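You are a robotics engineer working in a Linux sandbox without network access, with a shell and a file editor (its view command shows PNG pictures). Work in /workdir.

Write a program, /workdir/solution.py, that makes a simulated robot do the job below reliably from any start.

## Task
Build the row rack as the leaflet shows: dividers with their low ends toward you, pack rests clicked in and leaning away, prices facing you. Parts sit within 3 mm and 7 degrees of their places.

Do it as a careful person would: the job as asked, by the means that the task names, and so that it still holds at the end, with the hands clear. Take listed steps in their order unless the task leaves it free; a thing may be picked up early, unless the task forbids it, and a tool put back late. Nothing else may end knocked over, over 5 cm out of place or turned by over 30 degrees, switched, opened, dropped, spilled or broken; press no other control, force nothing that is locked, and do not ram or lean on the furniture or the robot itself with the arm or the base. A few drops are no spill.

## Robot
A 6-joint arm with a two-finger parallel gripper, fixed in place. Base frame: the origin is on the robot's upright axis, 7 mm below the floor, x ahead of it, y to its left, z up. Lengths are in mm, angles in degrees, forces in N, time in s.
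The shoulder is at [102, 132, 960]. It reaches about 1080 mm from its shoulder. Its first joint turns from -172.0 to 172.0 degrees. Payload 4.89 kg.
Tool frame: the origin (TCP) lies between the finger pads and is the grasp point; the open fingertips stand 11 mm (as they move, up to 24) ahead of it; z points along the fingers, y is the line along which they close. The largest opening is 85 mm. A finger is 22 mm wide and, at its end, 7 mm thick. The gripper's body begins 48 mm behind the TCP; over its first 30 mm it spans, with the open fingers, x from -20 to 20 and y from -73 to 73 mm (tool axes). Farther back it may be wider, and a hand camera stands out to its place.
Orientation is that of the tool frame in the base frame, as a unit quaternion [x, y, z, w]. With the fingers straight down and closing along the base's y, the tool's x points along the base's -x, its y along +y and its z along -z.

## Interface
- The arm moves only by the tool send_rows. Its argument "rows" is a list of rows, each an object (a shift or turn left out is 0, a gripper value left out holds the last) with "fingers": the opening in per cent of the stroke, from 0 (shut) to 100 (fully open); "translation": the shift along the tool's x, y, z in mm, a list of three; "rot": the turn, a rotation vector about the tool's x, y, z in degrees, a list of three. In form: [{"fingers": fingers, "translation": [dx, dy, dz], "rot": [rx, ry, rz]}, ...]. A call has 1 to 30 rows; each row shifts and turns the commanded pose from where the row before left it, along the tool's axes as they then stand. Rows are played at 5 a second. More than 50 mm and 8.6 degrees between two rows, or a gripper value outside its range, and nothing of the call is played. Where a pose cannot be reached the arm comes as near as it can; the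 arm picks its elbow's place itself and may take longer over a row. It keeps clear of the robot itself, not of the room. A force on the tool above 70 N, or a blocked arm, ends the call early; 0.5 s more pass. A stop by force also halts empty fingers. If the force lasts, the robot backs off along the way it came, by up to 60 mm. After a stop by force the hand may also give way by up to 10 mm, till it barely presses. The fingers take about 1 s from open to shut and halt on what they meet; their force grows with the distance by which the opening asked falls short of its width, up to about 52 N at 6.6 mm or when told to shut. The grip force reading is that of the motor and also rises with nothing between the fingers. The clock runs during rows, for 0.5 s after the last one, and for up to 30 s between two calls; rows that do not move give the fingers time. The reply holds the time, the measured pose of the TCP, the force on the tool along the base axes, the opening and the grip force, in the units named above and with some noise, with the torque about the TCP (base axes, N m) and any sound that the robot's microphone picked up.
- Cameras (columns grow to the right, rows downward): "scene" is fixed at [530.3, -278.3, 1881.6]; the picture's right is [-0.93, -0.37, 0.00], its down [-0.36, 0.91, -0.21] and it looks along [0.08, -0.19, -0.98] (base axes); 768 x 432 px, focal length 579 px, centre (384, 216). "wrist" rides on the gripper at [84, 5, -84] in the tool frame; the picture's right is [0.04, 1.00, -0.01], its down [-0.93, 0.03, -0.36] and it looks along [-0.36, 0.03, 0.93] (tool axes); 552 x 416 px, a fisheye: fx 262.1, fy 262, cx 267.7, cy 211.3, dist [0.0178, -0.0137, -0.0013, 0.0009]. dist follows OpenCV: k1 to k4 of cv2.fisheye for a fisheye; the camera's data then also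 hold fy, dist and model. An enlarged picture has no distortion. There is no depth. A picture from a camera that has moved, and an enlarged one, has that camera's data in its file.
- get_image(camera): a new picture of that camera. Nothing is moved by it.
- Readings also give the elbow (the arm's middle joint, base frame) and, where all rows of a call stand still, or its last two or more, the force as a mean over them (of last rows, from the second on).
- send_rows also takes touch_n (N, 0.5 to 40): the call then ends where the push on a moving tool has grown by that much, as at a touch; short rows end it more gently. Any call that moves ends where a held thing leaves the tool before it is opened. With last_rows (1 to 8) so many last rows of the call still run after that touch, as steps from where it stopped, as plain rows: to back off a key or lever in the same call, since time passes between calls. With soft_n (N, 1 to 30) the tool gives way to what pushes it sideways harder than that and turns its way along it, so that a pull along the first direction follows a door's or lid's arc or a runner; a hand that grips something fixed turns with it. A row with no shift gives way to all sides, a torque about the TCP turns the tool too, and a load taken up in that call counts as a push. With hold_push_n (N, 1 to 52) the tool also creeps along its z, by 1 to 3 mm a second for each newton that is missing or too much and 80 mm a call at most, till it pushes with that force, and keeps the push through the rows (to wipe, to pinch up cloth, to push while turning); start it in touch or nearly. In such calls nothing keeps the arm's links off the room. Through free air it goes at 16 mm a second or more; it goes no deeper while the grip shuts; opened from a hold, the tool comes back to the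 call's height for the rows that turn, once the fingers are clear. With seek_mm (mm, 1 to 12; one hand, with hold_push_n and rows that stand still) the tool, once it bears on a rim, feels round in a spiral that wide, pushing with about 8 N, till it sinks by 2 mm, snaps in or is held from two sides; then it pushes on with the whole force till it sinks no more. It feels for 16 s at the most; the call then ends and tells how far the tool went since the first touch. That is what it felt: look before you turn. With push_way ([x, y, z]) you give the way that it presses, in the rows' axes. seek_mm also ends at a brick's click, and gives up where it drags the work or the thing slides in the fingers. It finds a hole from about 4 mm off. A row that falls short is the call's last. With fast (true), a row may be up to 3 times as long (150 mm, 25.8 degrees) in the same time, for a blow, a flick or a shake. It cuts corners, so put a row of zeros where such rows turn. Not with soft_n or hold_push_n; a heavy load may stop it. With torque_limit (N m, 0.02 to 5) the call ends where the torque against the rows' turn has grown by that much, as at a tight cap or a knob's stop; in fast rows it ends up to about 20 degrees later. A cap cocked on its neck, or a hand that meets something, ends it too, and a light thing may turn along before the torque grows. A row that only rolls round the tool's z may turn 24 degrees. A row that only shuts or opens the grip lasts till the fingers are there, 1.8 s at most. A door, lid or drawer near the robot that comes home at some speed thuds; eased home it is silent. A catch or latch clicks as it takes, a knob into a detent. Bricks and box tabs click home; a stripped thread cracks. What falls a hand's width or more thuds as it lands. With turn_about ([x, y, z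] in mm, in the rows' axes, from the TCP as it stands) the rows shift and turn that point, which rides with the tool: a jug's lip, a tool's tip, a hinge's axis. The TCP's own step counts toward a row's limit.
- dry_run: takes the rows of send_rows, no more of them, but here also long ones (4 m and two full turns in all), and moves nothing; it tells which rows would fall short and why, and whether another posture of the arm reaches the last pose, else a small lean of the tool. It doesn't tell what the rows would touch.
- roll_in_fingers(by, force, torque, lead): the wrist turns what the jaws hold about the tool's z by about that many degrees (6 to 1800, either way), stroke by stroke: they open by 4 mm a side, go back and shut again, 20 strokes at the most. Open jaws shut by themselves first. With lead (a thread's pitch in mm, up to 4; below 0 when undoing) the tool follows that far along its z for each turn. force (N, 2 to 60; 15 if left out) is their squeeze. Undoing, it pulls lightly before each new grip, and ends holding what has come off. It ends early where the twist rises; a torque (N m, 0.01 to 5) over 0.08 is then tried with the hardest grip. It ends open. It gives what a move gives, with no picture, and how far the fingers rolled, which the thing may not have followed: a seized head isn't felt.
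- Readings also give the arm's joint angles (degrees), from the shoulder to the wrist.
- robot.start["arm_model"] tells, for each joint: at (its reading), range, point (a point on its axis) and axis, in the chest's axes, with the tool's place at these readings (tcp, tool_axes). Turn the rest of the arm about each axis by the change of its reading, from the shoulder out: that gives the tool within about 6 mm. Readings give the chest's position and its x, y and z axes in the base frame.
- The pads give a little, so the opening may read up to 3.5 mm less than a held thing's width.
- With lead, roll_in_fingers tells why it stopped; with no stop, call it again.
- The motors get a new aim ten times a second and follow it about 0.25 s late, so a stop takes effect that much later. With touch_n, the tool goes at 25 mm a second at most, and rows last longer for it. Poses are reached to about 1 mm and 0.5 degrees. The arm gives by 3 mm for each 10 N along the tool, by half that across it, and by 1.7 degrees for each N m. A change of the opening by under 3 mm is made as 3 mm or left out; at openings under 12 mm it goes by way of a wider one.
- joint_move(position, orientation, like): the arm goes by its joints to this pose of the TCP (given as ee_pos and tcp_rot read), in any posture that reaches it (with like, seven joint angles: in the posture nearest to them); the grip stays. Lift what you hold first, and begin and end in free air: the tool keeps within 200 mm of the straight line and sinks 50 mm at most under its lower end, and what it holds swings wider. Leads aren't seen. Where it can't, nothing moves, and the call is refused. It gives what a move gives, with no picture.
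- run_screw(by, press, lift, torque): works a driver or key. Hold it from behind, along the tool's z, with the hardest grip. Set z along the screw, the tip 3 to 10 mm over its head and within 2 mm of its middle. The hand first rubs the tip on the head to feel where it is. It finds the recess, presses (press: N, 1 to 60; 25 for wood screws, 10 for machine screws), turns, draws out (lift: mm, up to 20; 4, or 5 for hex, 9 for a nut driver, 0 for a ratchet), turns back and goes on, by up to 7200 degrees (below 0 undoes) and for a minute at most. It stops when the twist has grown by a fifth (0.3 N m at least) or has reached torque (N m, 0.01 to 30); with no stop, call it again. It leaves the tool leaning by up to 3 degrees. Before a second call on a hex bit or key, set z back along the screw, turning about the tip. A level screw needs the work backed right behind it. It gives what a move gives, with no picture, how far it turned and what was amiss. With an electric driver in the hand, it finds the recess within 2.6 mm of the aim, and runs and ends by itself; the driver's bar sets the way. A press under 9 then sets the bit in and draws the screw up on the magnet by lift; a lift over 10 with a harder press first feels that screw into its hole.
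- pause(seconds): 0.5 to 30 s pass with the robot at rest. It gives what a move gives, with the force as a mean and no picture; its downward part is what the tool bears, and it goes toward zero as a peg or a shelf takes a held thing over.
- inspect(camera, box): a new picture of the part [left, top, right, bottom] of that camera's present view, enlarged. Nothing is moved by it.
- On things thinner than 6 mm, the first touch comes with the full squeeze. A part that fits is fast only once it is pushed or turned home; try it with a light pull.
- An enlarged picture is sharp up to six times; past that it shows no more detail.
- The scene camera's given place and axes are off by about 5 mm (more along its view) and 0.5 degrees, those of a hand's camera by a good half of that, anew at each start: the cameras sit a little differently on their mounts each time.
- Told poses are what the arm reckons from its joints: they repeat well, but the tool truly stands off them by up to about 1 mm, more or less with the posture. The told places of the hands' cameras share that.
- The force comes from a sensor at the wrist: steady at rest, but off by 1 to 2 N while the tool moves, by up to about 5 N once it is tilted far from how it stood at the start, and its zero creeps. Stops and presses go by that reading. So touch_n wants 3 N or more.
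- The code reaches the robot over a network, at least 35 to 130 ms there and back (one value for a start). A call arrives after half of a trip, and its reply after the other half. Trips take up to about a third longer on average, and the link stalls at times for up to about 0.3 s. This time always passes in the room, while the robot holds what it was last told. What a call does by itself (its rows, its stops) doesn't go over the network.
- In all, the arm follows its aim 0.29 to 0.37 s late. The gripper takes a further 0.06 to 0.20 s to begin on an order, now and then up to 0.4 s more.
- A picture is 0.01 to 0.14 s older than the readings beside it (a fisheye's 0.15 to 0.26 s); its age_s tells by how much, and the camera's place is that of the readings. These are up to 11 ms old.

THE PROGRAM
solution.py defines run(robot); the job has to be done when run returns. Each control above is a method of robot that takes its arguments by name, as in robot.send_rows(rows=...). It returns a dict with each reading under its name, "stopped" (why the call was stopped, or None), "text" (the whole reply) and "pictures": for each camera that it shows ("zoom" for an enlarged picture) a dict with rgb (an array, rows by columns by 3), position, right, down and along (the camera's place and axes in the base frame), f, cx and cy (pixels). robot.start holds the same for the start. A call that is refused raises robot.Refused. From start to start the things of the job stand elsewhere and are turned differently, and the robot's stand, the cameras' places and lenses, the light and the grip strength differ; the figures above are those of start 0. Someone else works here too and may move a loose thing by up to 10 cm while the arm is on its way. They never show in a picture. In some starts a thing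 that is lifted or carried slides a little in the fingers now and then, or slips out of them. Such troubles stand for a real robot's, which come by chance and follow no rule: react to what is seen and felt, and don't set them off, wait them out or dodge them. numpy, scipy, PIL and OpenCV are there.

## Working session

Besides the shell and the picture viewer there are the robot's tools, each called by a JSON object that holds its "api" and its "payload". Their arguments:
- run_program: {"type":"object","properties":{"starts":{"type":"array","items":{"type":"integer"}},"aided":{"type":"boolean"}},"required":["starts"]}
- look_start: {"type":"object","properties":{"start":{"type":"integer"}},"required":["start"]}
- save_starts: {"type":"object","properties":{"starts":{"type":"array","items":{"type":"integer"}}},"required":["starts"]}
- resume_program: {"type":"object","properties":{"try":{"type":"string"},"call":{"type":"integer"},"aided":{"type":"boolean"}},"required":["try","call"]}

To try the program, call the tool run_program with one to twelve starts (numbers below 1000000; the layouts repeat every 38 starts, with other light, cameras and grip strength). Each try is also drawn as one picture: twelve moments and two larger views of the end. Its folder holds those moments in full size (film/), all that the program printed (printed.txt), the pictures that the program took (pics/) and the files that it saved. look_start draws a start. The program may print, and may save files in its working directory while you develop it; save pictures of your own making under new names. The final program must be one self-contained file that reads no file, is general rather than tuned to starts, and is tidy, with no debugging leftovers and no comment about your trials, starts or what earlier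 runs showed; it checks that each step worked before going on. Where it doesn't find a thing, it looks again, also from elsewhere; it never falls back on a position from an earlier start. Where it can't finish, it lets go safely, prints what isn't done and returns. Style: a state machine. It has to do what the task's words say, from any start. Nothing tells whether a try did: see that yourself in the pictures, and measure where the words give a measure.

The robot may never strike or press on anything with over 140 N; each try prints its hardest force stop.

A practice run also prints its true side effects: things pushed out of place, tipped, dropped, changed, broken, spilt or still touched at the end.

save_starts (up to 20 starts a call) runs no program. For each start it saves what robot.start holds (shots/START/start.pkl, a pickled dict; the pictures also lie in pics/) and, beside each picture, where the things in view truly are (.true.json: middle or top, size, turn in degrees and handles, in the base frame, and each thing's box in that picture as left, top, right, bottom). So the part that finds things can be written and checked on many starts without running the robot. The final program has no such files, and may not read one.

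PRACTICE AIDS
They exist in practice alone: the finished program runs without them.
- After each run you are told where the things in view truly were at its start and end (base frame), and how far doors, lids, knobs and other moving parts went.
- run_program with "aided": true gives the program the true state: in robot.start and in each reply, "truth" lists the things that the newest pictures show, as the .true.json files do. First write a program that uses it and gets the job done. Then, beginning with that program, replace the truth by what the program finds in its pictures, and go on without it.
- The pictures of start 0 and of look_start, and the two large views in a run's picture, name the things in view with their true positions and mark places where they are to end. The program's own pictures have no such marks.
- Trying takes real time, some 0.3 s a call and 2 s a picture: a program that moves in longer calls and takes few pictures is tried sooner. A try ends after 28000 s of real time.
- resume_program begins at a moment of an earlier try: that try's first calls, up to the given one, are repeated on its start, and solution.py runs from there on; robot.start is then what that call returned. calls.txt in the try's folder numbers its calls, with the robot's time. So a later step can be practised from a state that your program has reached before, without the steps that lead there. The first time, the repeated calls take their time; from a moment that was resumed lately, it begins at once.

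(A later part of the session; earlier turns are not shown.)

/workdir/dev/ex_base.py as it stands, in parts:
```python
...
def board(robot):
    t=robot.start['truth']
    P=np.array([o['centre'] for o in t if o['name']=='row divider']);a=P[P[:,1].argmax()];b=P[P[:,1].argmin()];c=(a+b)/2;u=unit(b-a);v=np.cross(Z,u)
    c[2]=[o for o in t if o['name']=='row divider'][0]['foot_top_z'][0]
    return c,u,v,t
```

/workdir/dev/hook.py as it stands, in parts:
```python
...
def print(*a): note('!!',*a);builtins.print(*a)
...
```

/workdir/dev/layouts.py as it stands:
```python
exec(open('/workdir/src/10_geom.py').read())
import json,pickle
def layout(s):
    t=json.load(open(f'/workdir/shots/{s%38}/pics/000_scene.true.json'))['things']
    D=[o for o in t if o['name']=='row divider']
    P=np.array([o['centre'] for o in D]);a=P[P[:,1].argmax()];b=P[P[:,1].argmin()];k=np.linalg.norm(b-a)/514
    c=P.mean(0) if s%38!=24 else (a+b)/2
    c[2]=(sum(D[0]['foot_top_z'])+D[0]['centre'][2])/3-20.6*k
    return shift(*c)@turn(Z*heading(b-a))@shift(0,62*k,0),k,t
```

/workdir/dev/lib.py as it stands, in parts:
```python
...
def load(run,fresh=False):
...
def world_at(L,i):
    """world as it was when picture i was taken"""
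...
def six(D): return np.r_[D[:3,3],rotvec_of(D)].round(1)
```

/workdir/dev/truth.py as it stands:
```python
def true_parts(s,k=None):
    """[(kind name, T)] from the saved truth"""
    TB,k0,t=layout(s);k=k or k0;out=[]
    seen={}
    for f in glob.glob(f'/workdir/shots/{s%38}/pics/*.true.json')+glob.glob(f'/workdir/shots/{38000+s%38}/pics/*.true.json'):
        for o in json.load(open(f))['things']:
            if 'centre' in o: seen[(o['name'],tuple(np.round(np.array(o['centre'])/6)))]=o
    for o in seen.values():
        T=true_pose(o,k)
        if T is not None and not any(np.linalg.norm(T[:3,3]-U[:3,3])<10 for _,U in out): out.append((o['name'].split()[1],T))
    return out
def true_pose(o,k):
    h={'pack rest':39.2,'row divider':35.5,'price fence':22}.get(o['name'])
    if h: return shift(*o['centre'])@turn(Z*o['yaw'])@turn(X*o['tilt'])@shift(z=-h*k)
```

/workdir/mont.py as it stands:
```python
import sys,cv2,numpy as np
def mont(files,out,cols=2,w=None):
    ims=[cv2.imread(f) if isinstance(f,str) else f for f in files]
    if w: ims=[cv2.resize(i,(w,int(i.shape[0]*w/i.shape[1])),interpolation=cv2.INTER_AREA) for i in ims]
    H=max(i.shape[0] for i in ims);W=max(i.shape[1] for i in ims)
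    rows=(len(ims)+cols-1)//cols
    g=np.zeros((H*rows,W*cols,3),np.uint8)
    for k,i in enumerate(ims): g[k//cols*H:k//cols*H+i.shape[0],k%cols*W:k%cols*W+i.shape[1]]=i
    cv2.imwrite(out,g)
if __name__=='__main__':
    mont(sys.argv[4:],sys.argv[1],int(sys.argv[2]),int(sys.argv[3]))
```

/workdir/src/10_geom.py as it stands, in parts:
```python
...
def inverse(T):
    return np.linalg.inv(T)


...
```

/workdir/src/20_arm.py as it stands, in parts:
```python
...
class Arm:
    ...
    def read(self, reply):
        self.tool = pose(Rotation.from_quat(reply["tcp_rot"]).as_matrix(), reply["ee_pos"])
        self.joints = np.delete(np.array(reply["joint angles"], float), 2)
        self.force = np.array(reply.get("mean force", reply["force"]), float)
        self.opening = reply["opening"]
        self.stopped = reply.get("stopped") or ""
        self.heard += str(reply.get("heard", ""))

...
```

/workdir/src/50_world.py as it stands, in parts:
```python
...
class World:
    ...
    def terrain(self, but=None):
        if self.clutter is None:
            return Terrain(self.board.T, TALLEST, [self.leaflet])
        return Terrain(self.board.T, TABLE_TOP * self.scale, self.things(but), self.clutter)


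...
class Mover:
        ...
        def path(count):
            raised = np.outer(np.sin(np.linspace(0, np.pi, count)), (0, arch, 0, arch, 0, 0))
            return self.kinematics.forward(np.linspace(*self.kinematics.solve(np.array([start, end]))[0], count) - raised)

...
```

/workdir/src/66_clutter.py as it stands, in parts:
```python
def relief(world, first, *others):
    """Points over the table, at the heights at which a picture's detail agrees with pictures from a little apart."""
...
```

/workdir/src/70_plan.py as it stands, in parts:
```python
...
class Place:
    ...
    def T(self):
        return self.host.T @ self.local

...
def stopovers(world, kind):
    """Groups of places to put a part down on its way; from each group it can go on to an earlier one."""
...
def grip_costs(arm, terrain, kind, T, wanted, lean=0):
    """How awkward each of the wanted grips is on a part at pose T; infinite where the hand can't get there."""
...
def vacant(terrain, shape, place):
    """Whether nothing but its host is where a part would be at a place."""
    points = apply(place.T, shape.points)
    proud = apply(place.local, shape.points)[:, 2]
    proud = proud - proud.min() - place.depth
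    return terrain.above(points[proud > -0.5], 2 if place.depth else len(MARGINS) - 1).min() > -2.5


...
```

```bash
cd /workdir && cat src/67_track.py src/80_handle.py; cat dev/hook.py dev/drop.py dev/mk.sh dev/s.sh
```

```text
# --------------------------------------------------------------------------- keeping track of things

def views_of(mover, eyes, points, distance, margin, count, **wishes):
    """Wrist pictures of some points from several sides."""
    views = []
    for _ in range(count):
        mover.look_at((points.min(axis=0) + points.max(axis=0)) / 2, distance, views, **wishes)
        views.append(eyes.zoom("wrist", points, margin))
    return views


def track_host(views, mover, host, radius):
    """Updates the pose of the base or the board, and of what is fitted; tells whether it was seen within a radius."""
    world, white = mover.world, host is mover.world.base
    others = world.things(host) + ([Thing(mover.load.shape, mover.arm.tool @ mover.load.T)] if mover.load else [])
    turned = [host.T @ turn(Z * yaw) for yaw in 1.5 * np.arange(-(radius // 6), radius // 6 + 1)]
    guesses = search(views, host.shape, anything, turned, disc(radius, 2.5), 2.5, others, 2, 180)
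    fits = [refine(views, host.shape, T, (3, 3, 0.05, 0.02, 0.02, 1), (3, 2, 1.5, 1, 0.7), others, white)
            for T in (host.T, *(T for _, T in guesses))]
    scores = [support(views, host.shape, T, others, white) for T in fits]
    if max(scores) < 0.45:
        return False
    host.T = fits[np.argmax(scores)]
    for part in world.parts:
        part.T = part.home.T if part.home else part.T
    return True


def find_hosts(mover, eyes):
    """Finds the board and the base anew after one of them has been moved."""
    world = mover.world
    views = views_of(mover, eyes, world.base.corners, 360, 120, 3)
    if not (track_host(views, mover, world.board, 120) and track_host(views, mover, world.base, 120)):
        raise Trouble("the base is no longer to be seen")


def nearby_guesses(views, world, part, T):
    """The likeliest poses of a part near one, or near its look-alike that is turned over."""
    middle, guesses = apply(T, part.shape.middle), [T]
    offsets = np.vstack([disc(16, 2) + Z * rise for rise in (-6, -3, 0, 3, 6)])
    for start in (T, T @ part.kind.turned_over):
        poses = [shift(*middle) @ turn(rotvec) @ shift(*-middle) @ start
                 for rotvec in grid((-8, 0, 8), (-8, 0, 8), range(-12, 13, 4))]
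        guesses += [T for _, T in search(views, part.shape, part.likeness, poses, offsets, 2, world.things(part), 3)]
    return guesses


def look_closely(mover, eyes, part, guess):
    """Matches a part to pictures from near by, about where it is guessed to be."""
    facing = None if part.kind.name == "pack rest" else guess[:3, 1]
    views = views_of(mover, eyes, apply(guess, part.shape.corners), 200, 35, 3, facing=facing, but=part)
    return best_match(views, mover.world, part, nearby_guesses(views, mover.world, part, guess))


def tumbled_guesses(views, world, part, spot):
    """The likeliest poses of a part that stands or leans near a spot, in any way."""
    poses = [pose(rotation) @ shift(*-part.shape.middle) for rotation in Rotation.random(3000, 1).as_matrix()]
    poses += [turn(Z * yaw) @ shift(*-part.shape.middle) for yaw in range(0, 360, 8)]
    spots = np.vstack([spot + disc(30, 5) + Z * rise for rise in range(-24, 9, 8)])
    return [T for _, T in search(clearest(views, spot, 3), part.shape, part.likeness, poses, spots, 5,
                                 world.things(part), 12, 36)]


def candidates(world, part, triples, area):
    """The likeliest poses of a lost part in wide pictures of an area."""
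    views, chosen = [triple[0] for triple in triples], []
    raised = unexplained(world, np.vstack([relief(world, *triple) for triple in triples]))
    guesses = [[T] for T in lying_guesses(views, world, part, area, [0])]
    guesses += [tumbled_guesses(views, world, part, spot) for spot in likely_spots(views, world, part, raised, 3)]
    for match in sorted((best_match(views, world, part, some) for some in guesses), key=lambda match: -match.score):
        if match.score > 0.7 * SEEN and all(max(gap(match.T, T)) > 10 for T in chosen):
            chosen.append(match.T)
    return chosen[:3]


def candidates_near(mover, eyes, part, spot):
    spot, triples = mover.world.ground(spot[None])[0], []
    for _ in range(3):
        mover.look_at(spot, 300, [triple[0] for triple in triples])
        triples.append(triple_of(mover, eyes, spot))
    return candidates(mover.world, part, triples, spot + disc(170, 3))


def candidates_anywhere(mover, eyes, part):
    table = apply(mover.world.board.T, grid(*(np.arange(low, high, 3) for low, high in zip(*TABLE)), [0]))
    return candidates(mover.world, part, overviews(mover, eyes, 5 * part.tries), table)


# --------------------------------------------------------------------------- taking a part and putting it down

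SEATED = 5.5   # a part is in its hole once the hand is this near to where that would have it
PROBES = np.array([(0, 0), (0, -0.9), (0, 0.9), (0.9, 0), (-0.9, 0), (0, 0)])   # aims to try after meeting the rim


def still_there(view, world, part):
    """Whether a picture shows a part where it was measured."""
    others = world.things(part)
    T = refine([view], part.shape, part.T, (1, 1, 1, 1, 1, 1), (2, 1.5, 1), others)
    return support([view], part.shape, T, others) > 0.58 and gap(T, part.T)[0] < 4


def squared_up(held, grip):
    """A part's pose in the tool frame once the closing fingers have centred it and laid it against the pads."""
    off = held @ grip
    return shift(off[0, 3], 0, off[2, 3]) @ turn(Y * rotvec_of(off)[1]) @ inverse(grip)


def take(mover, part, tool, grip):
    """From the hover over a part: goes down to it by feel, grips it and lifts it."""
    arm, out, width = mover.arm, way_out(tool), part.kind.widths[grip]
    reach = (tip_ahead(arm.opening) - tip_ahead(width)) * (tool[:3, 2] @ out)   # the tips sink as they close
    flat = part.kind.name != "pack rest" and width > 2 * PLATE
    free = arm.force
    if arm.line(shift(*-out * (reach + 3) * flat) @ tool, 4, touch_n=6):
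        arm.ease(free)
        arm.nudge(out * (reach - 0.4))
        if (arm.tool[:3, 3] - tool[:3, 3]) @ out > 4:
            raise Trouble("the fingers met something on the way to the part")
    arm.grip(max(width - 12, 0))
    if abs(arm.opening - width) > np.clip(0.17 * width, 1.5, 3.5):
        raise Trouble("the fingers did not close on the part")
    mover.load = Thing(part.shape, squared_up(inverse(arm.tool) @ part.T, part.kind.grips[grip]))
    part.T = None
    if arm.nudge(18 * Z, touch_n=15):
        part.T, mover.load = arm.tool @ mover.load.T, None
        raise Trouble("the part is stuck")


def fit_load(view, mover, guesses, slide, swivel):
    """The best of some guesses at the held part's pose in the hand, made exact within the play that the pads leave."""
    tool, shape, closing = mover.arm.tool, mover.load.shape, np.abs(mover.load.T[1, :3])
    sigma = (*(0.2 + slide * (1 - closing)), *(0.2 + swivel * closing))
    fits = [refine([view], shape, tool @ held, sigma, (2, 1.5, 1, 0.7)) for held in guesses]
    return best_of(Match(support([view], shape, T, slack=0.5), inverse(tool) @ T) for T in fits)


def measure_load(view, mover, part):
    """Finds the held part's pose in the hand, in a picture from the present pose."""
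    tool, load = mover.arm.tool, mover.load
    poses = [tool @ turn(Y * angle) @ load.T for angle in range(-15, 16, 3)]
    hits = search([view], load.shape, part.likeness, poses, disc(24, 1.5) @ tool[:3, [0, 2, 1]].T, 1.5, keep=4)
    return fit_load(view, mover, [load.T, *(inverse(tool) @ T for _, T in hits)], 3, 3)


def show_load(mover, eyes, part):
    """Holds the part's side up to the scene camera and measures how it sits in the fingers."""
    arm, world, eye = mover.arm, mover.world, eyes.scene_camera[:3, 3]
    poses = np.array([world.on_board(x, -230, z) @ turn(Z * yaw) @ frame(X, -Z) @ turn(X * lean) @ shift(z=-30)
                      for x in (-100, 50, 200) for z in (60, 100, 150) for yaw in range(0, 360, 15) for lean in (-50, 50)])
    poses = poses[mover.airy(poses, arm.hand(arm.opening), world.terrain())]
    q, spare = arm.kinematics.solve(poses)
    sight = unit(eye - poses[:, :3, 3])
    links = np.linalg.norm(np.cross(arm.kinematics.spheres(q) - eye, sight[:, None]), axis=2).min(axis=1)
    cost = np.abs(q - arm.joints).max(axis=1) + 60 * ramp(spare, 8, 0) + 0.5 * poses[:, 2, 3]
    cost += 600 * ramp(np.abs(dot(sight, poses[:, :3, 1])), 0.8, 0.5) + 600 * ramp(links, 140, 60)
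    mover.travel(poses[np.argsort(cost)[:6]])
    corners = apply(arm.tool @ mover.load.T, part.shape.corners)
    from_afar = measure_load(eyes.zoom("scene", corners, 25), mover, part)
    if from_afar.score < 0.4:
        raise Trouble("it can't be seen how the part sits in the fingers")
    guesses = [shift(x) @ from_afar.T for x in (0, -1.5, 1.5)]   # the scene camera's own place is not exact
    mover.load.T = fit_load(eyes.zoom("wrist", corners, 25), mover, guesses, 1.5, 0).T


def bring_over(mover, eyes, part, place):
    """Carries the part over a place and checks from there where the hole is and how the part sits in the fingers."""
    arm, load = mover.arm, mover.load
    mover.travel([shift(*place.up * (place.depth + 25)) @ place.T @ inverse(load.T)])
    if place.depth:
        view = eyes.zoom("wrist", apply(place.T, part.shape.corners), 50)
        if not track_host([view], mover, place.host, 12):
            find_hosts(mover, eyes)
            raise Trouble("the place has been moved")
    if part.kind.name == "pack rest":
        held = measure_load(eyes.zoom("wrist", apply(arm.tool @ load.T, part.shape.corners), 15), mover, part)
        if held.score > SEEN and max(gap(held.T, load.T)) > 3:
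            show_load(mover, eyes, part)
            mover.travel([shift(*place.up * (place.depth + 25)) @ place.T @ inverse(load.T)])


def lower(mover, place):
    """Lowers the part onto its place, feeling for the hole if it meets the rim; tells whether it got there."""
    arm, seated = mover.arm, place.T @ inverse(mover.load.T)

    def height():
        return (arm.tool[:3, 3] - seated[:3, 3]) @ place.up

    arm.line(shift(*place.up * (place.depth + 22)) @ seated)
    if not place.depth:
        arm.line(shift(*-6 * place.up) @ seated, 2.5, touch_n=4)
        return height() < 15
    for aside in PROBES @ place.host.T[:3, :2].T:
        if not arm.line(shift(*aside + place.up * (place.depth + 4)) @ seated, 4, settle=0, touch_n=8):
            arm.line(shift(*aside - 6 * place.up) @ seated, 2.5, touch_n=6)
        if abs(height() - place.depth - 0.5) > 2:
            break
    if SEATED < height() < place.depth + 2.5:
        arm.push(-place.up, 9, seek_mm=3)
    return -SEATED < height() < SEATED


def click_in(arm, place, free):
    """Presses a pack rest till it snaps in; tells whether it did, by the sound or else by a light pull."""
    for newtons in (20, 30, 40, 50):
        if "snap" not in arm.heard:
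            arm.push(-place.up, newtons)
    arm.ease(free)
    if "snap" in arm.heard or arm.nudge(5 * place.up, 0.7, touch_n=5):
        return True
    arm.nudge(-7 * place.up, 2, touch_n=6)
    return False


def let_go(mover, part):
    """Opens the fingers and draws them clear of the part."""
    arm = mover.arm
    if mover.load:
        part.T, mover.load = arm.tool @ mover.load.T, None
    arm.grip(arm.opening + CLEARANCE)
    arm.nudge(HOVER * way_out(arm.tool), 10)
    arm.settle_aim()


def set_aside(mover, part):
    """Puts the held part down on a free spot of the table, as it is."""
    arm, world, terrain = mover.arm, mover.world, mover.world.terrain()
    spots = [world.on_board(x, -260, TABLE_TOP)[:3, 3] for x in (100, 0, 200, -100, 300)]
    spots.sort(key=lambda spot: terrain.above(spot + disc(70, 5)).min() < -3)
    mover.travel([pose(arm.aim[:3, :3], spot + 110 * Z) for spot in spots])
    arm.nudge(-110 * Z, 4, touch_n=4)
    let_go(mover, part)


import pickle,time,builtins,traceback
np.set_printoptions(suppress=True,precision=2,linewidth=170)
PICS=open('pics.bin','wb');LOG=[];TAG=[''];B=[None];NOW=[0];TRACE=open('trace.txt','w');SNAP=[];T0=time.time()
def note(*a): builtins.print('%6.1f'%NOW[0],*a,file=TRACE,flush=True)
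def print(*a): note('!!',*a);builtins.print(*a)
def six(D): return np.r_[D[:3,3],rotvec_of(D)].round(1)
def brd(T): return six(inverse(B[0].mover.world.board.T)@T)
_vi=View.__init__
def _logged(self,picture,mount,tint,arm):
    _vi(self,picture,mount,tint,arm);self.index=len(LOG)
    p=dict(picture);png=cv2.imencode('.png',np.asarray(picture['rgb']))[1];p['rgb']=(PICS.tell(),len(png));PICS.write(png.tobytes());PICS.flush();m=B[0].mover;w=m.world
    LOG.append(dict(tag=TAG[0],picture=p,tool=arm.tool,opening=arm.opening,joints=arm.joints,load=m.load and m.load.T,
        world=w and (w.base.T,w.board.T,[q.T for q in w.parts],w.clutter,[q.homes.index(q.home) if q.home else None for q in w.parts]),part=w.parts.index(B[0].part) if w and B[0].part in w.parts else None))
View.__init__=_logged
def wrap(name,after):
    f=globals()[name]
    def g(*a,**k):
        pre=after(*a,**k);next(pre)
        r=f(*a,**k)
        try: pre.send(r)
        except StopIteration: pass
        return r
    globals()[name]=g
def _w(name): return lambda f: wrap(name,f)
@_w('best_match')
def _(views,world,part,guesses):
    s,T,_=yield
    if TAG[0]!='stock' or 1: note('  match %.2f'%s,[v.index for v in views][:4],None if T is None else brd(T),'vs guess',None if T is None else six(inverse(guesses[0])@T))
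@_w('turn_by_price')
def _(v,w,p):
    r=yield
    note('  price %.1f'%p.price_seen)
@_w('read_leaflet')
def _(*a):
    r=yield
    B[0].colours=r;note('  hues',np.angle(r,deg=True))
LAST=[0]
@_w('support')
def _(*a,**k):
    r=yield
    LAST.append(r)
@_w('track_host')
def _(views,mover,host,radius):
    T=host.T;r=yield
    note('  host',r,[v.index for v in views],np.array(LAST[-3:]),six(inverse(T)@host.T))
@_w('still_there')
def _(view,*a):
    r=yield
    note('  still',r,view.index,'%.2f'%LAST[-1])
@_w('fit_load')
def _(view,mover,*a):
    s,T,_=yield
    note('  load %.2f'%s,view.index,'in tool',np.r_[T[:3,3]-mover.load.T[:3,3],rotvec_of(T@inverse(mover.load.T))].round(1))
@_w('plan_take')
def _(arm,world,part):
    t=time.time();tool,g,pl=yield
    note('  plan grip',g,'w %.0f cost %.0f tilt %.0f ->'%(part.kind.widths[g],part.kind.costs[g],angle_between(tool[:3,2],-Z)),'home' if pl in part.homes else 'stop',pl.local[:3,3].round(),'tilt %.0f'%angle_between((pl.T@part.kind.grips[g])[:3,2],-Z),'%.1fs'%(time.time()-t))
@_w('lower')
def _(mover,place):
    REF[0]=place.T@inverse(mover.load.T);r=yield
    note('  lower',r,six(inverse(place.T)@mover.arm.tool@mover.load.T))
@_w('take')
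def _(mover,part,tool,grip):
    REF[0]=tool;r=yield
    note('  took',six(mover.load.T@part.kind.grips[grip]))
@_w('click_in')
def _(*a):
    r=yield
    note('  click',r)
REF=[None];CALLS=[0]
class Spy:
    def __init__(s,r): s.r=r;s.start=r.start;s.Refused=r.Refused
    def __getattr__(s,n):
        def f(**k):
            if n=='send_rows': k=tamper(k)
            r=getattr(s.r,n)(**k);NOW[0]=r.get('t',NOW[0]);CALLS[0]+=1
            if n=='send_rows' and (REF[0] is not None or r.get('stopped') or r.get('heard')):
                d=(np.array(r['ee_pos'])-REF[0][:3,3])@B[0].world.board.T[:3,:3] if REF[0] is not None else ''
                note('     #%d'%CALLS[0],len(k['rows']),{a:b for a,b in k.items() if a not in('rows','push_way')} or '',np.round(d,1) if len(d) else '','F',np.round(r.get('mean force',r['force']),1),'o',r['opening'],(r.get('stopped') or '')[:42],r.get('heard') or '')
            if n=='dry_run' and 'fall short' in r['text']: note('     dry',r['text'][:200].replace('\n',' '))
            return r
        return f
def tamper(k): return k
_travel=Mover.travel
def _t(self,*a,**k): REF[0]=None;return _travel(self,*a,**k)
Mover.travel=_t
for _s in State:
    _n=_s.name.lower()
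    if hasattr(Builder,_n):
        def _m(self,f=getattr(Builder,_n),n=_n):
            TAG[0]=n;note(n.upper(),self.world.parts.index(self.part) if self.part else '','real %.0f'%(time.time()-T0));r=f(self)
            if n=='judge' and self.place and self.part.T is not None and gap(self.place.T,self.part.T)[0]<30: note('  off place',six(inverse(self.place.T)@self.part.T))
            return r
        setattr(Builder,_n,_m)
def run(robot):
    b=B[0]=Builder(Spy(robot))
    try: b.run()
    except Exception: note(traceback.format_exc());raise
    finally:
        w=b.mover.world;out=dict(log=LOG,start=robot.start,mounts=b.eyes.mounts,tints=b.eyes.tints,colours=getattr(b,'colours',None))
        if w: out.update(base=w.base.T,board=w.board.T,scale=w.scale,clutter=w.clutter,leaflet=(w.leaflet.T,w.leaflet.shape.scale))
        import resource;note('peak MB',resource.getrusage(0).ru_maxrss//1024,'cpu',time.process_time())
        pickle.dump(out,open('log.pkl','wb'))

RNG=[None];DROPPED=set()
_follow=Arm.follow
def _f(self,poses,opening=None,settle=2,**o):
    b=B[0]
    if RNG[0] is None: RNG[0]=np.random.default_rng(int(np.sum(b.eyes.lenses['scene']['rgb'])))
    if TAG[0]=='put' and settle==3 and b.mover.load and id(b.part) not in DROPPED:
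        DROPPED.add(id(b.part))
        if RNG[0].random()<(0.25 if b.part.kind.name=='pack rest' else 0.3):
            n=RNG[0].integers(1,len(poses)+1);_follow(self,poses[:n],None,0);self.grip(self.opening+10);note('DROP at',brd(self.tool@b.mover.load.T),n,len(poses));self.send([STILL]*3)
            raise Dropped('dropped on purpose')
    return _follow(self,poses,opening,settle,**o)
Arm.follow=_f
cd /workdir; cat src/*.py dev/hook.py "$@" > solution.py; python -c "import ast;ast.parse(open('solution.py').read())"
# summary of a run's traces
for d in /workdir/runs/$1*; do echo "== ${d##*/} $(grep -c 'took' $d/trace.txt) takes $(grep 'peak MB' $d/trace.txt)"; grep -E '!!|DROP|Error|dry' $d/trace.txt | cut -c1-130 | awk '{k=$0; sub(/^ *[0-9.]+/,"",k); if(k!=p) print; p=k}' | head -${2:-14}; done
```

```bash
cd /workdir && cat dev/lib.py dev/why.py dev/rep.py; ls; ls dev; ls runs 2>/dev/null | tail -30; nproc; free -m; df -h /workdir | tail -1
```

```text
import pickle,json,os,sys,glob,time
sys.path.insert(0,'/workdir')
for _f in sorted(glob.glob('/workdir/src/*.py')): exec(compile(open(_f).read(),_f,'exec'))
exec(open('/workdir/dev/layouts.py').read().split('\n',1)[1])
from mont import mont
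np.set_printoptions(suppress=True,precision=2,linewidth=170)
class FakeRobot:
    def __init__(s,st): s.start=st
def start_of(s): return pickle.load(open(f'/workdir/shots/{s}/start.pkl','rb'))
def draw(view,things,others=(),gain=.8,text=''):
    im=np.ascontiguousarray((255*(view.rgb[:,:,::-1]/255)**gain).astype('u1'))
    for k,t in enumerate(things):
        if t.T is None: continue
        for p in outline_in(view,t.shape,t.T,[o for o in others if o is not t])[2]:
            cv2.circle(im,tuple((p*16).round().astype(int)),14,[(0,0,255),(0,255,0),(255,0,255),(255,255,0)][k%4],-1,cv2.LINE_AA,4)
    cv2.putText(im,text,(3,18),0,.65,(0,0,0),4);cv2.putText(im,text,(3,18),0,.65,(0,255,255),1)
    return im
def load(run,fresh=False):
    d=glob.glob(f'/workdir/runs/{run}*')[0];s=int(d.split('start')[1]);L=pickle.load(open(d+'/log.pkl','rb'))
    st=L.get('start') or start_of(s);arm=Arm(FakeRobot(st));eyes=Eyes(arm.robot,arm)
    if not fresh and 'mounts' in L:
        for k in eyes.mounts: eyes.mounts[k][:]=L['mounts'][k]
    def view(i):
        e=L['log'][i];p=dict(e['picture']);p['rgb']=cv2.imdecode(np.fromfile(d+'/pics.bin','u1',p['rgb'][1],offset=p['rgb'][0]) if isinstance(p['rgb'],tuple) else p['rgb'],1)
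        arm.tool,arm.opening,arm.joints=e['tool'],e['opening'],e['joints'];arm.aim=arm.tool
        v=eyes.view('scene' if np.linalg.norm(p['position']-e['tool'][:3,3])>200 else 'wrist',p);v.tag=e['tag'];v.index=i;return v
    L['view']=view;L['tagged']=lambda *t:[view(i) for i,e in enumerate(L['log']) if e['tag'] in t];L['eyes']=eyes;L['arm']=arm;L['s']=s
    if 'tints' in L and not fresh:
        for k in eyes.tints: eyes.tints[k][:]=L['tints'][k]
    elif 'base' in L and not fresh:
        white=apply(L['base'],grid(range(-140, 141, 7), range(-35, 51, 7), [0]))
        for tint in eyes.tints.values():
            rgb=np.vstack([v.colours(white[v.shows(white)]) for v in L['tagged']('survey')[1:] if v.tint is tint]);rgb = rgb[rgb.max(axis=1) <= max(245, np.percentile(rgb.max(axis=1), 30))]
            tint*=np.median(rgb/rgb.mean(axis=1,keepdims=True).clip(1),axis=0)
    return L
exec(open('/workdir/dev/truth.py').read())
def world_at(L,i):
    """world as it was when picture i was taken"""
    e=L['log'][i];w=World(e['world'][0],L['scale']);w.board.T=e['world'][1];w.leaflet=Thing(leaflet_shape(420,L['leaflet'][1]),L['leaflet'][0]);w.clutter=L['clutter']
    w.parts=kit_parts(w,L['arm'],L['colours'])
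    for p,T in zip(w.parts,e['world'][2]): p.T=T
    if len(e['world'])>3:
        w.clutter=e['world'][3]
        for p,h in zip(w.parts,e['world'][4]): p.home=None if h is None else p.homes[h]
    return w,(w.parts[e['part']] if e['part'] is not None else None)
def six(D): return np.r_[D[:3,3],rotvec_of(D)].round(1)
exec(open('/workdir/dev/lib.py').read())
# why.py run first-index ... : close looks, the terrain round the part, and how many grips survive
ims=[]
for a in sys.argv[1:]:
    run,i=a.split(':');i=int(i);L=load(run);arm=L['arm'];w,p=world_at(L,i);vs=[L['view'](j) for j in range(i,i+3)]
    k=w.parts.index(p);w=world_at(L,i+3)[0] if i+3<len(L['log']) else w;p=w.parts[k];t=w.terrain(p)
    print(a,p.kind.name,six(inverse(w.board.T)@p.T),'robot',apply(inverse(w.board.T),arm.kinematics.origin).round())
    for name,ter in (('all',t),('no clutter',Terrain(w.board.T,TABLE_TOP*w.scale,w.things(p))),('no parts',Terrain(w.board.T,TABLE_TOP*w.scale,w.things(p)[:3],w.clutter)),('bare',Terrain(w.board.T,TABLE_TOP*w.scale,[]))):
        print('  ',name,[int(np.isfinite(grip_costs(arm,ter,p.kind,p.T,True,l)).sum()) for l in LEANS])
    try: print('  ',plan_take(arm,w,p)[1:])
    except Trouble as e: print('  ',e)
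    ims+=[cv2.resize(draw(v,[p],gain=.7,text=a),(420,420)) for v in vs]
    h=w.terrain().levels[0];c=t.cells(apply(t.into,p.middle));h=np.pad(h,105,mode='edge')[c[0]:c[0]+210,c[1]:c[1]+210]
    ims.append(cv2.resize(cv2.applyColorMap(np.clip((h.T[::-1]+30)*2,0,255).astype('u1'),cv2.COLORMAP_TURBO),(420,420),interpolation=0))
mont(ims,'/tmp/m.png',4)
def rep(f,a,b):
    import glob
    f=glob.glob(f'/workdir/src/{f}*')[0] if f[0].isdigit() else f
    s=open(f).read();assert s.count(a)==1,(s.count(a),a);open(f,'w').write(s.replace(a,b))
dev
lay.py
mont.py
ortho_all.py
pics
runs
shots
solution.py
src
start0
arm_old.py
cal4.pkl
collect.py
drop.py
ex2_lib.py
ex3.py
ex3_lib.py
ex4.py
ex5.py
ex6.py
ex_base.py
fit1.py
fit2.py
fit3.py
geom_old.py
hook.py
layouts.py
leaf.py
lib.py
mk.sh
ortho.py
reach.py
reach2.py
reachdata.py
rep.py
s.sh
shapefit.py
t_base.py
t_blob.py
t_board.py
t_cal.py
t_col.py
t_crop.py
t_dims.py
t_fail.py
t_fing.py
t_hue.py
t_inspect.py
t_leaf.py
t_load.py
t_mem.py
t_off.py
t_plan.py
t_plan.sh
t_relief.py
t_rest.py
t_show.py
t_stock.py
t_survey.py
tops.py
truth.py
v.py
why.py
026_start38003
026_start38005
026_start38006
026_start42
027_start38001
027_start38003
028_start38002
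028_start38008
028_start38009
028_start38010
028_start38011
028_start38012
028_start38013
028_start38014
028_start38015
028_start38018
028_start38019
028_start38021
029_start38008
029_start38010
029_start38011
029_start38013
029_start38015
029_start38016
029_start38017
029_start38019
029_start38020
029_start38022
029_start38023
029_start38025
2
               total        used        free      shared  buff/cache   available
Mem:            3984         360        3277          13         588        3623
Swap:              0           0           0
/dev/vda        252G  6.1G   76G   8% /
```

```bash
cd /workdir && python dev/why.py 029_start38023:73; grep -n -E "plan grip|!!|JUDGE" runs/029_start38023/trace.txt | head -50
```

```text
029_start38023:73 pack rest [-294.9   58.1    2.8   26.6  134.    92.7] robot [ 296. -654.  185.]
   all [88, 83, 82, 77, 77]
   no clutter [88, 83, 82, 77, 77]
   no parts [96, 90, 89, 80, 87]
   bare [96, 94, 98, 87, 95]
   there is no way to take the pack rest home
23: 111.7 JUDGE 0 real 297
25: 111.7   plan grip 35 w 33 cost 22 tilt 62 -> stop [  0.  18. -10.] tilt 45 4.5s
43: 151.9 JUDGE 0 real 336
47: 151.9   plan grip 612 w 33 cost 0 tilt 0 -> home [  0.  18. -10.] tilt 0 1.6s
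71: 197.7 JUDGE 0 real 374
77: 208.2 JUDGE 1 real 400
79: 208.2   plan grip 18 w 33 cost 1 tilt 1 -> stop [ 116. -218.   -6.] tilt 0 7.8s
95: 245.7 JUDGE 1 real 433
98: 245.7   plan grip 105 w 33 cost 28 tilt 64 -> stop [-99.  18. -10.] tilt 45 1.1s
116: 286.9 JUDGE 1 real 464
120: 286.9   plan grip 612 w 33 cost 0 tilt 0 -> home [-99.  18. -10.] tilt 0 0.5s
146: 340.7 JUDGE 1 real 508
152: 350.2 JUDGE 2 real 516
154: 350.2 !! TAKE: there is no way to take the pack rest home
158: 366.5 JUDGE 2 real 535
160: 366.5 !! TAKE: there is no way to take the pack rest home
164: 383.2 JUDGE 2 real 555
166: 383.2 !! TAKE: there is no way to take the pack rest home
170: 400.6 JUDGE 3 real 575
172: 400.6   plan grip 14 w 4 cost 0 tilt 0 -> home [-149.    3.  -10.] tilt 0 1.0s
189: 441.1 JUDGE 3 real 610
195: 450.3 JUDGE 4 real 619
197: 450.3   plan grip 14 w 4 cost 0 tilt 0 -> home [-50.   3. -10.] tilt 0 1.5s
214: 487.4 JUDGE 4 real 652
220: 497.3 JUDGE 5 real 662
222: 497.3   plan grip 12 w 4 cost 0 tilt 8 -> home [ 50.   3. -10.] tilt 8 0.9s
239: 535.5 JUDGE 5 real 693
245: 544.9 JUDGE 6 real 700
247: 544.9   plan grip 135 w 4 cost 0 tilt 8 -> home [149.   3. -10.] tilt 8 0.6s
264: 588.4 JUDGE 6 real 735
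270: 598.1 JUDGE 7 real 743
273: 598.1   plan grip 12 w 4 cost 0 tilt 0 -> home [-99. -51. -10.] tilt 0 0.7s
290: 633.7 JUDGE 7 real 773
297: 642.7 JUDGE 8 real 780
300: 642.7   plan grip 12 w 4 cost 0 tilt 0 -> home [  0. -51. -10.] tilt 0 0.7s
317: 683.9 JUDGE 8 real 811
324: 693.0 JUDGE 9 real 818
327: 693.0   plan grip 12 w 4 cost 0 tilt 0 -> home [ 99. -51. -10.] tilt 0 0.6s
344: 732.4 JUDGE 9 real 849
351: 744.4 JUDGE 2 real 857
353: 744.4   plan grip 146 w 33 cost 9 tilt 23 -> stop [ 179. -218.   -6.] tilt 24 1.8s
369: 784.8 JUDGE 2 real 890
372: 784.8   plan grip 103 w 33 cost 26 tilt 56 -> stop [-230.   61.  -15.] tilt 53 2.6s
392: 828.5 JUDGE 2 real 925
395: 828.5   plan grip 612 w 33 cost 0 tilt 0 -> home [ 99.  18. -10.] tilt 0 0.2s
418: 873.6 JUDGE 2 real 961
435: 884.4 !! The rack is built.
```

View /tmp/m.png

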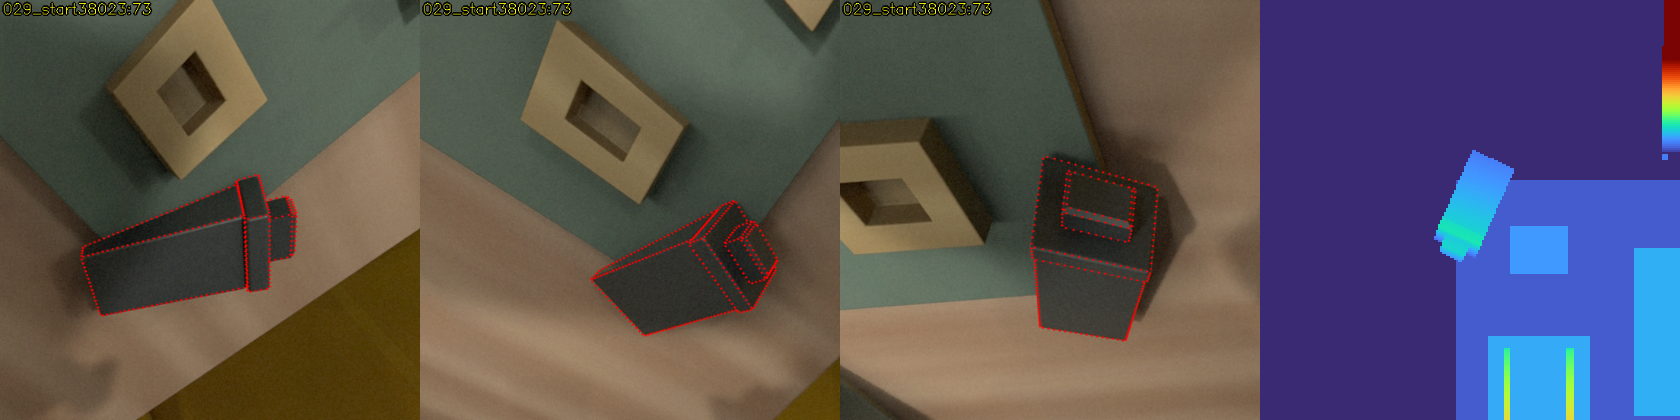

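```bash
cd /workdir && cat > /tmp/a.py <<'E'
exec(open('/workdir/dev/lib.py').read())
L=load('029_start38023');arm=L['arm'];w,p=world_at(L,76);p=w.parts[2];t=w.terrain(p);kind=p.kind
print(six(inverse(w.board.T)@p.T))
for gi,g in enumerate([p.homes,*stopovers(w,kind)][:3]):
    for pl in g:
        c=grip_costs(arm,t,kind,pl.T,True);ok=np.isfinite(c)
        tools=pl.T@kind.grips[ok];z=tools[:,:3,2]@w.board.T[:3,:3]
        ang=np.degrees(np.arctan2(z[:,1],-z[:,2]))
        print(gi,pl.local[:3,3].round(),six(pl.local)[5],vacant(t,kind.shape,pl),ok.sum(),(ang.min().round(),ang.max().round()) if ok.any() else '')
h=w.terrain().levels[0]
im=cv2.applyColorMap(np.clip((h.T[::-1]+30)*2,0,255).astype('u1'),cv2.COLORMAP_TURBO)
sc=[v for v in L['tagged']('stock') if v.mount is L['eyes'].mounts['scene']]
mont([im,cv2.resize(L['view'](0).rgb[:,:,::-1],(1041,585))],'/tmp/m.png',2)
E
python /tmp/a.py
```

```text
[-294.9   58.1    2.8   26.6  134.    92.7]
0 [-99.  18. -10.] 0.0 False 0 
0 [  0.  18. -10.] 0.0 False 0 
0 [ 99.  18. -10.] 0.0 False 36 (np.float64(-40.0), np.float64(51.0))
1 [ 230. -150.  -15.] 0.0 False 47 (np.float64(-37.0), np.float64(59.0))
1 [ 230. -150.  -15.] 180.0 False 50 (np.float64(-40.0), np.float64(61.0))
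1 [230.  61. -15.] 0.0 True 31 (np.float64(-32.0), np.float64(32.0))
1 [230.  61. -15.] 180.0 True 30 (np.float64(-32.0), np.float64(24.0))
1 [-230.   61.  -15.] 0.0 True 29 (np.float64(-9.0), np.float64(51.0))
1 [-230.   61.  -15.] 180.0 True 19 (np.float64(-0.0), np.float64(53.0))
2 [-99.  18. -10.] 180.0 False 8 (np.float64(37.0), np.float64(53.0))
2 [  0.  18. -10.] 180.0 False 10 (np.float64(37.0), np.float64(61.0))
2 [ 99.  18. -10.] 180.0 False 33 (np.float64(-40.0), np.float64(53.0))
```

View /tmp/m.png

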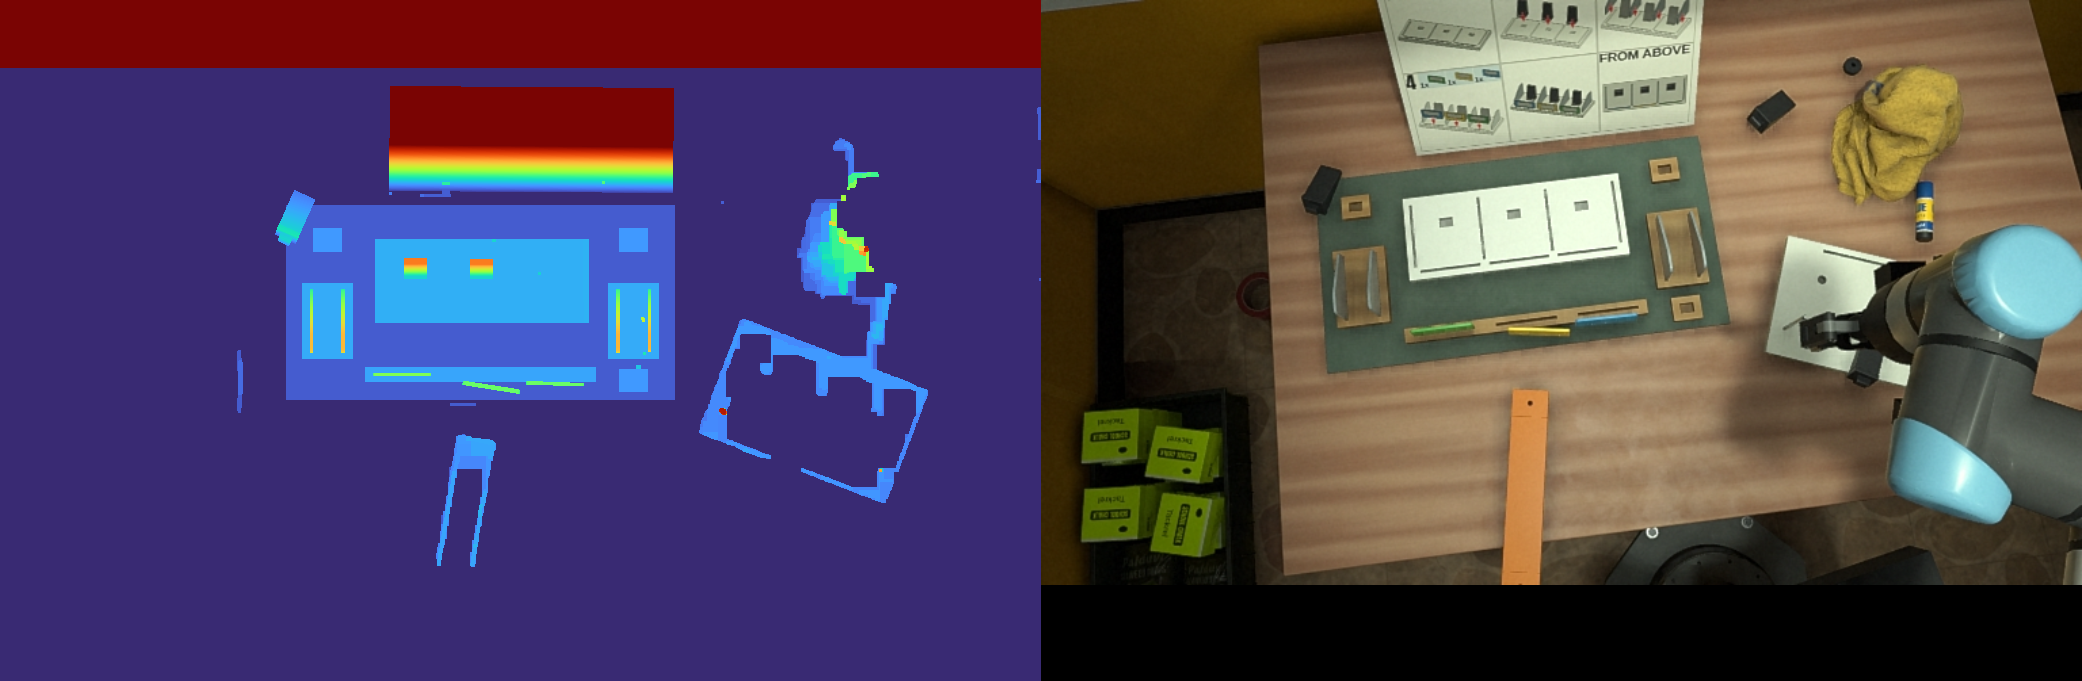

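```bash
cd /workdir && cat > dev/t_speck.py <<'E'
exec(open('/workdir/dev/lib.py').read())
from scipy.sparse.csgraph import connected_components
out={}
for d in sorted(glob.glob('/workdir/runs/02[89]*')):
    run=os.path.basename(d)
    try: L=load(run)
    except Exception as e: print(run,e);continue
    idx=[i for i,e in enumerate(L['log']) if e['tag']=='stock']
    if len(idx)<25 or len(L['log'])<=idx[-1]+1: continue
    idx=idx[-25:]
    w,_=world_at(L,idx[-1]+1)
    pts=[]
    for k in range(7):
        tr=[L['view'](i) for i in idx[3*k:3*k+3]]
        pts.append(relief(w,*tr))
    out[run]=pts;print(run,[len(p) for p in pts],flush=True)
pickle.dump(out,open('/tmp/relief.pkl','wb'))
E
time python dev/t_speck.py
```

```text
028_start38002 [3349, 5955, 13172, 8732, 4947, 4927, 6166]
028_start38008 [Errno 2] No such file or directory: '/workdir/runs/028_start38008/log.pkl'
028_start38009 [4671, 6831, 13335, 9458, 7325, 4772, 8554]
028_start38010 [Errno 2] No such file or directory: '/workdir/runs/028_start38010/log.pkl'
028_start38011 [Errno 2] No such file or directory: '/workdir/runs/028_start38011/log.pkl'
028_start38012 [4128, 5489, 8462, 6844, 4263, 3004, 4361]
028_start38014 [4445, 6472, 12300, 8461, 4742, 3477, 4472]
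028_start38015 [4357, 5529, 11926, 7539, 3822, 2738, 4668]
028_start38018 [4095, 5857, 9958, 9238, 5429, 3939, 4483]
028_start38019 [Errno 2] No such file or directory: '/workdir/runs/028_start38019/log.pkl'
028_start38021 [4581, 6184, 9406, 8146, 3537, 2701, 3548]
029_start38008 [3770, 6907, 11825, 7876, 4735, 2645, 3800]
029_start38010 [3552, 6006, 11081, 9445, 5033, 2170, 3740]
029_start38011 [4338, 5473, 10375, 6626, 2846, 3059, 3566]
029_start38013 [4015, 5807, 11212, 8560, 4661, 3701, 4567]
029_start38015 [4998, 6033, 12880, 8105, 4473, 2881, 5394]
029_start38016 [4070, 6282, 11714, 10850, 4602, 3504, 4779]
029_start38017 [3514, 6653, 10639, 8591, 4061, 2505, 3738]
029_start38019 [4182, 8451, 13030, 10598, 6348, 4726, 5837]
029_start38020 [4727, 8362, 12218, 8815, 5050, 2966, 4915]
029_start38022 [2704, 5558, 8687, 6002, 3183, 2089, 2615]
029_start38023 [5267, 7349, 12829, 10609, 7102, 4626, 6788]
029_start38025 [4369, 6634, 10104, 7918, 4096, 3406, 4875]
real	1m0.223s
user	1m17.691s
sys	0m5.214s
```

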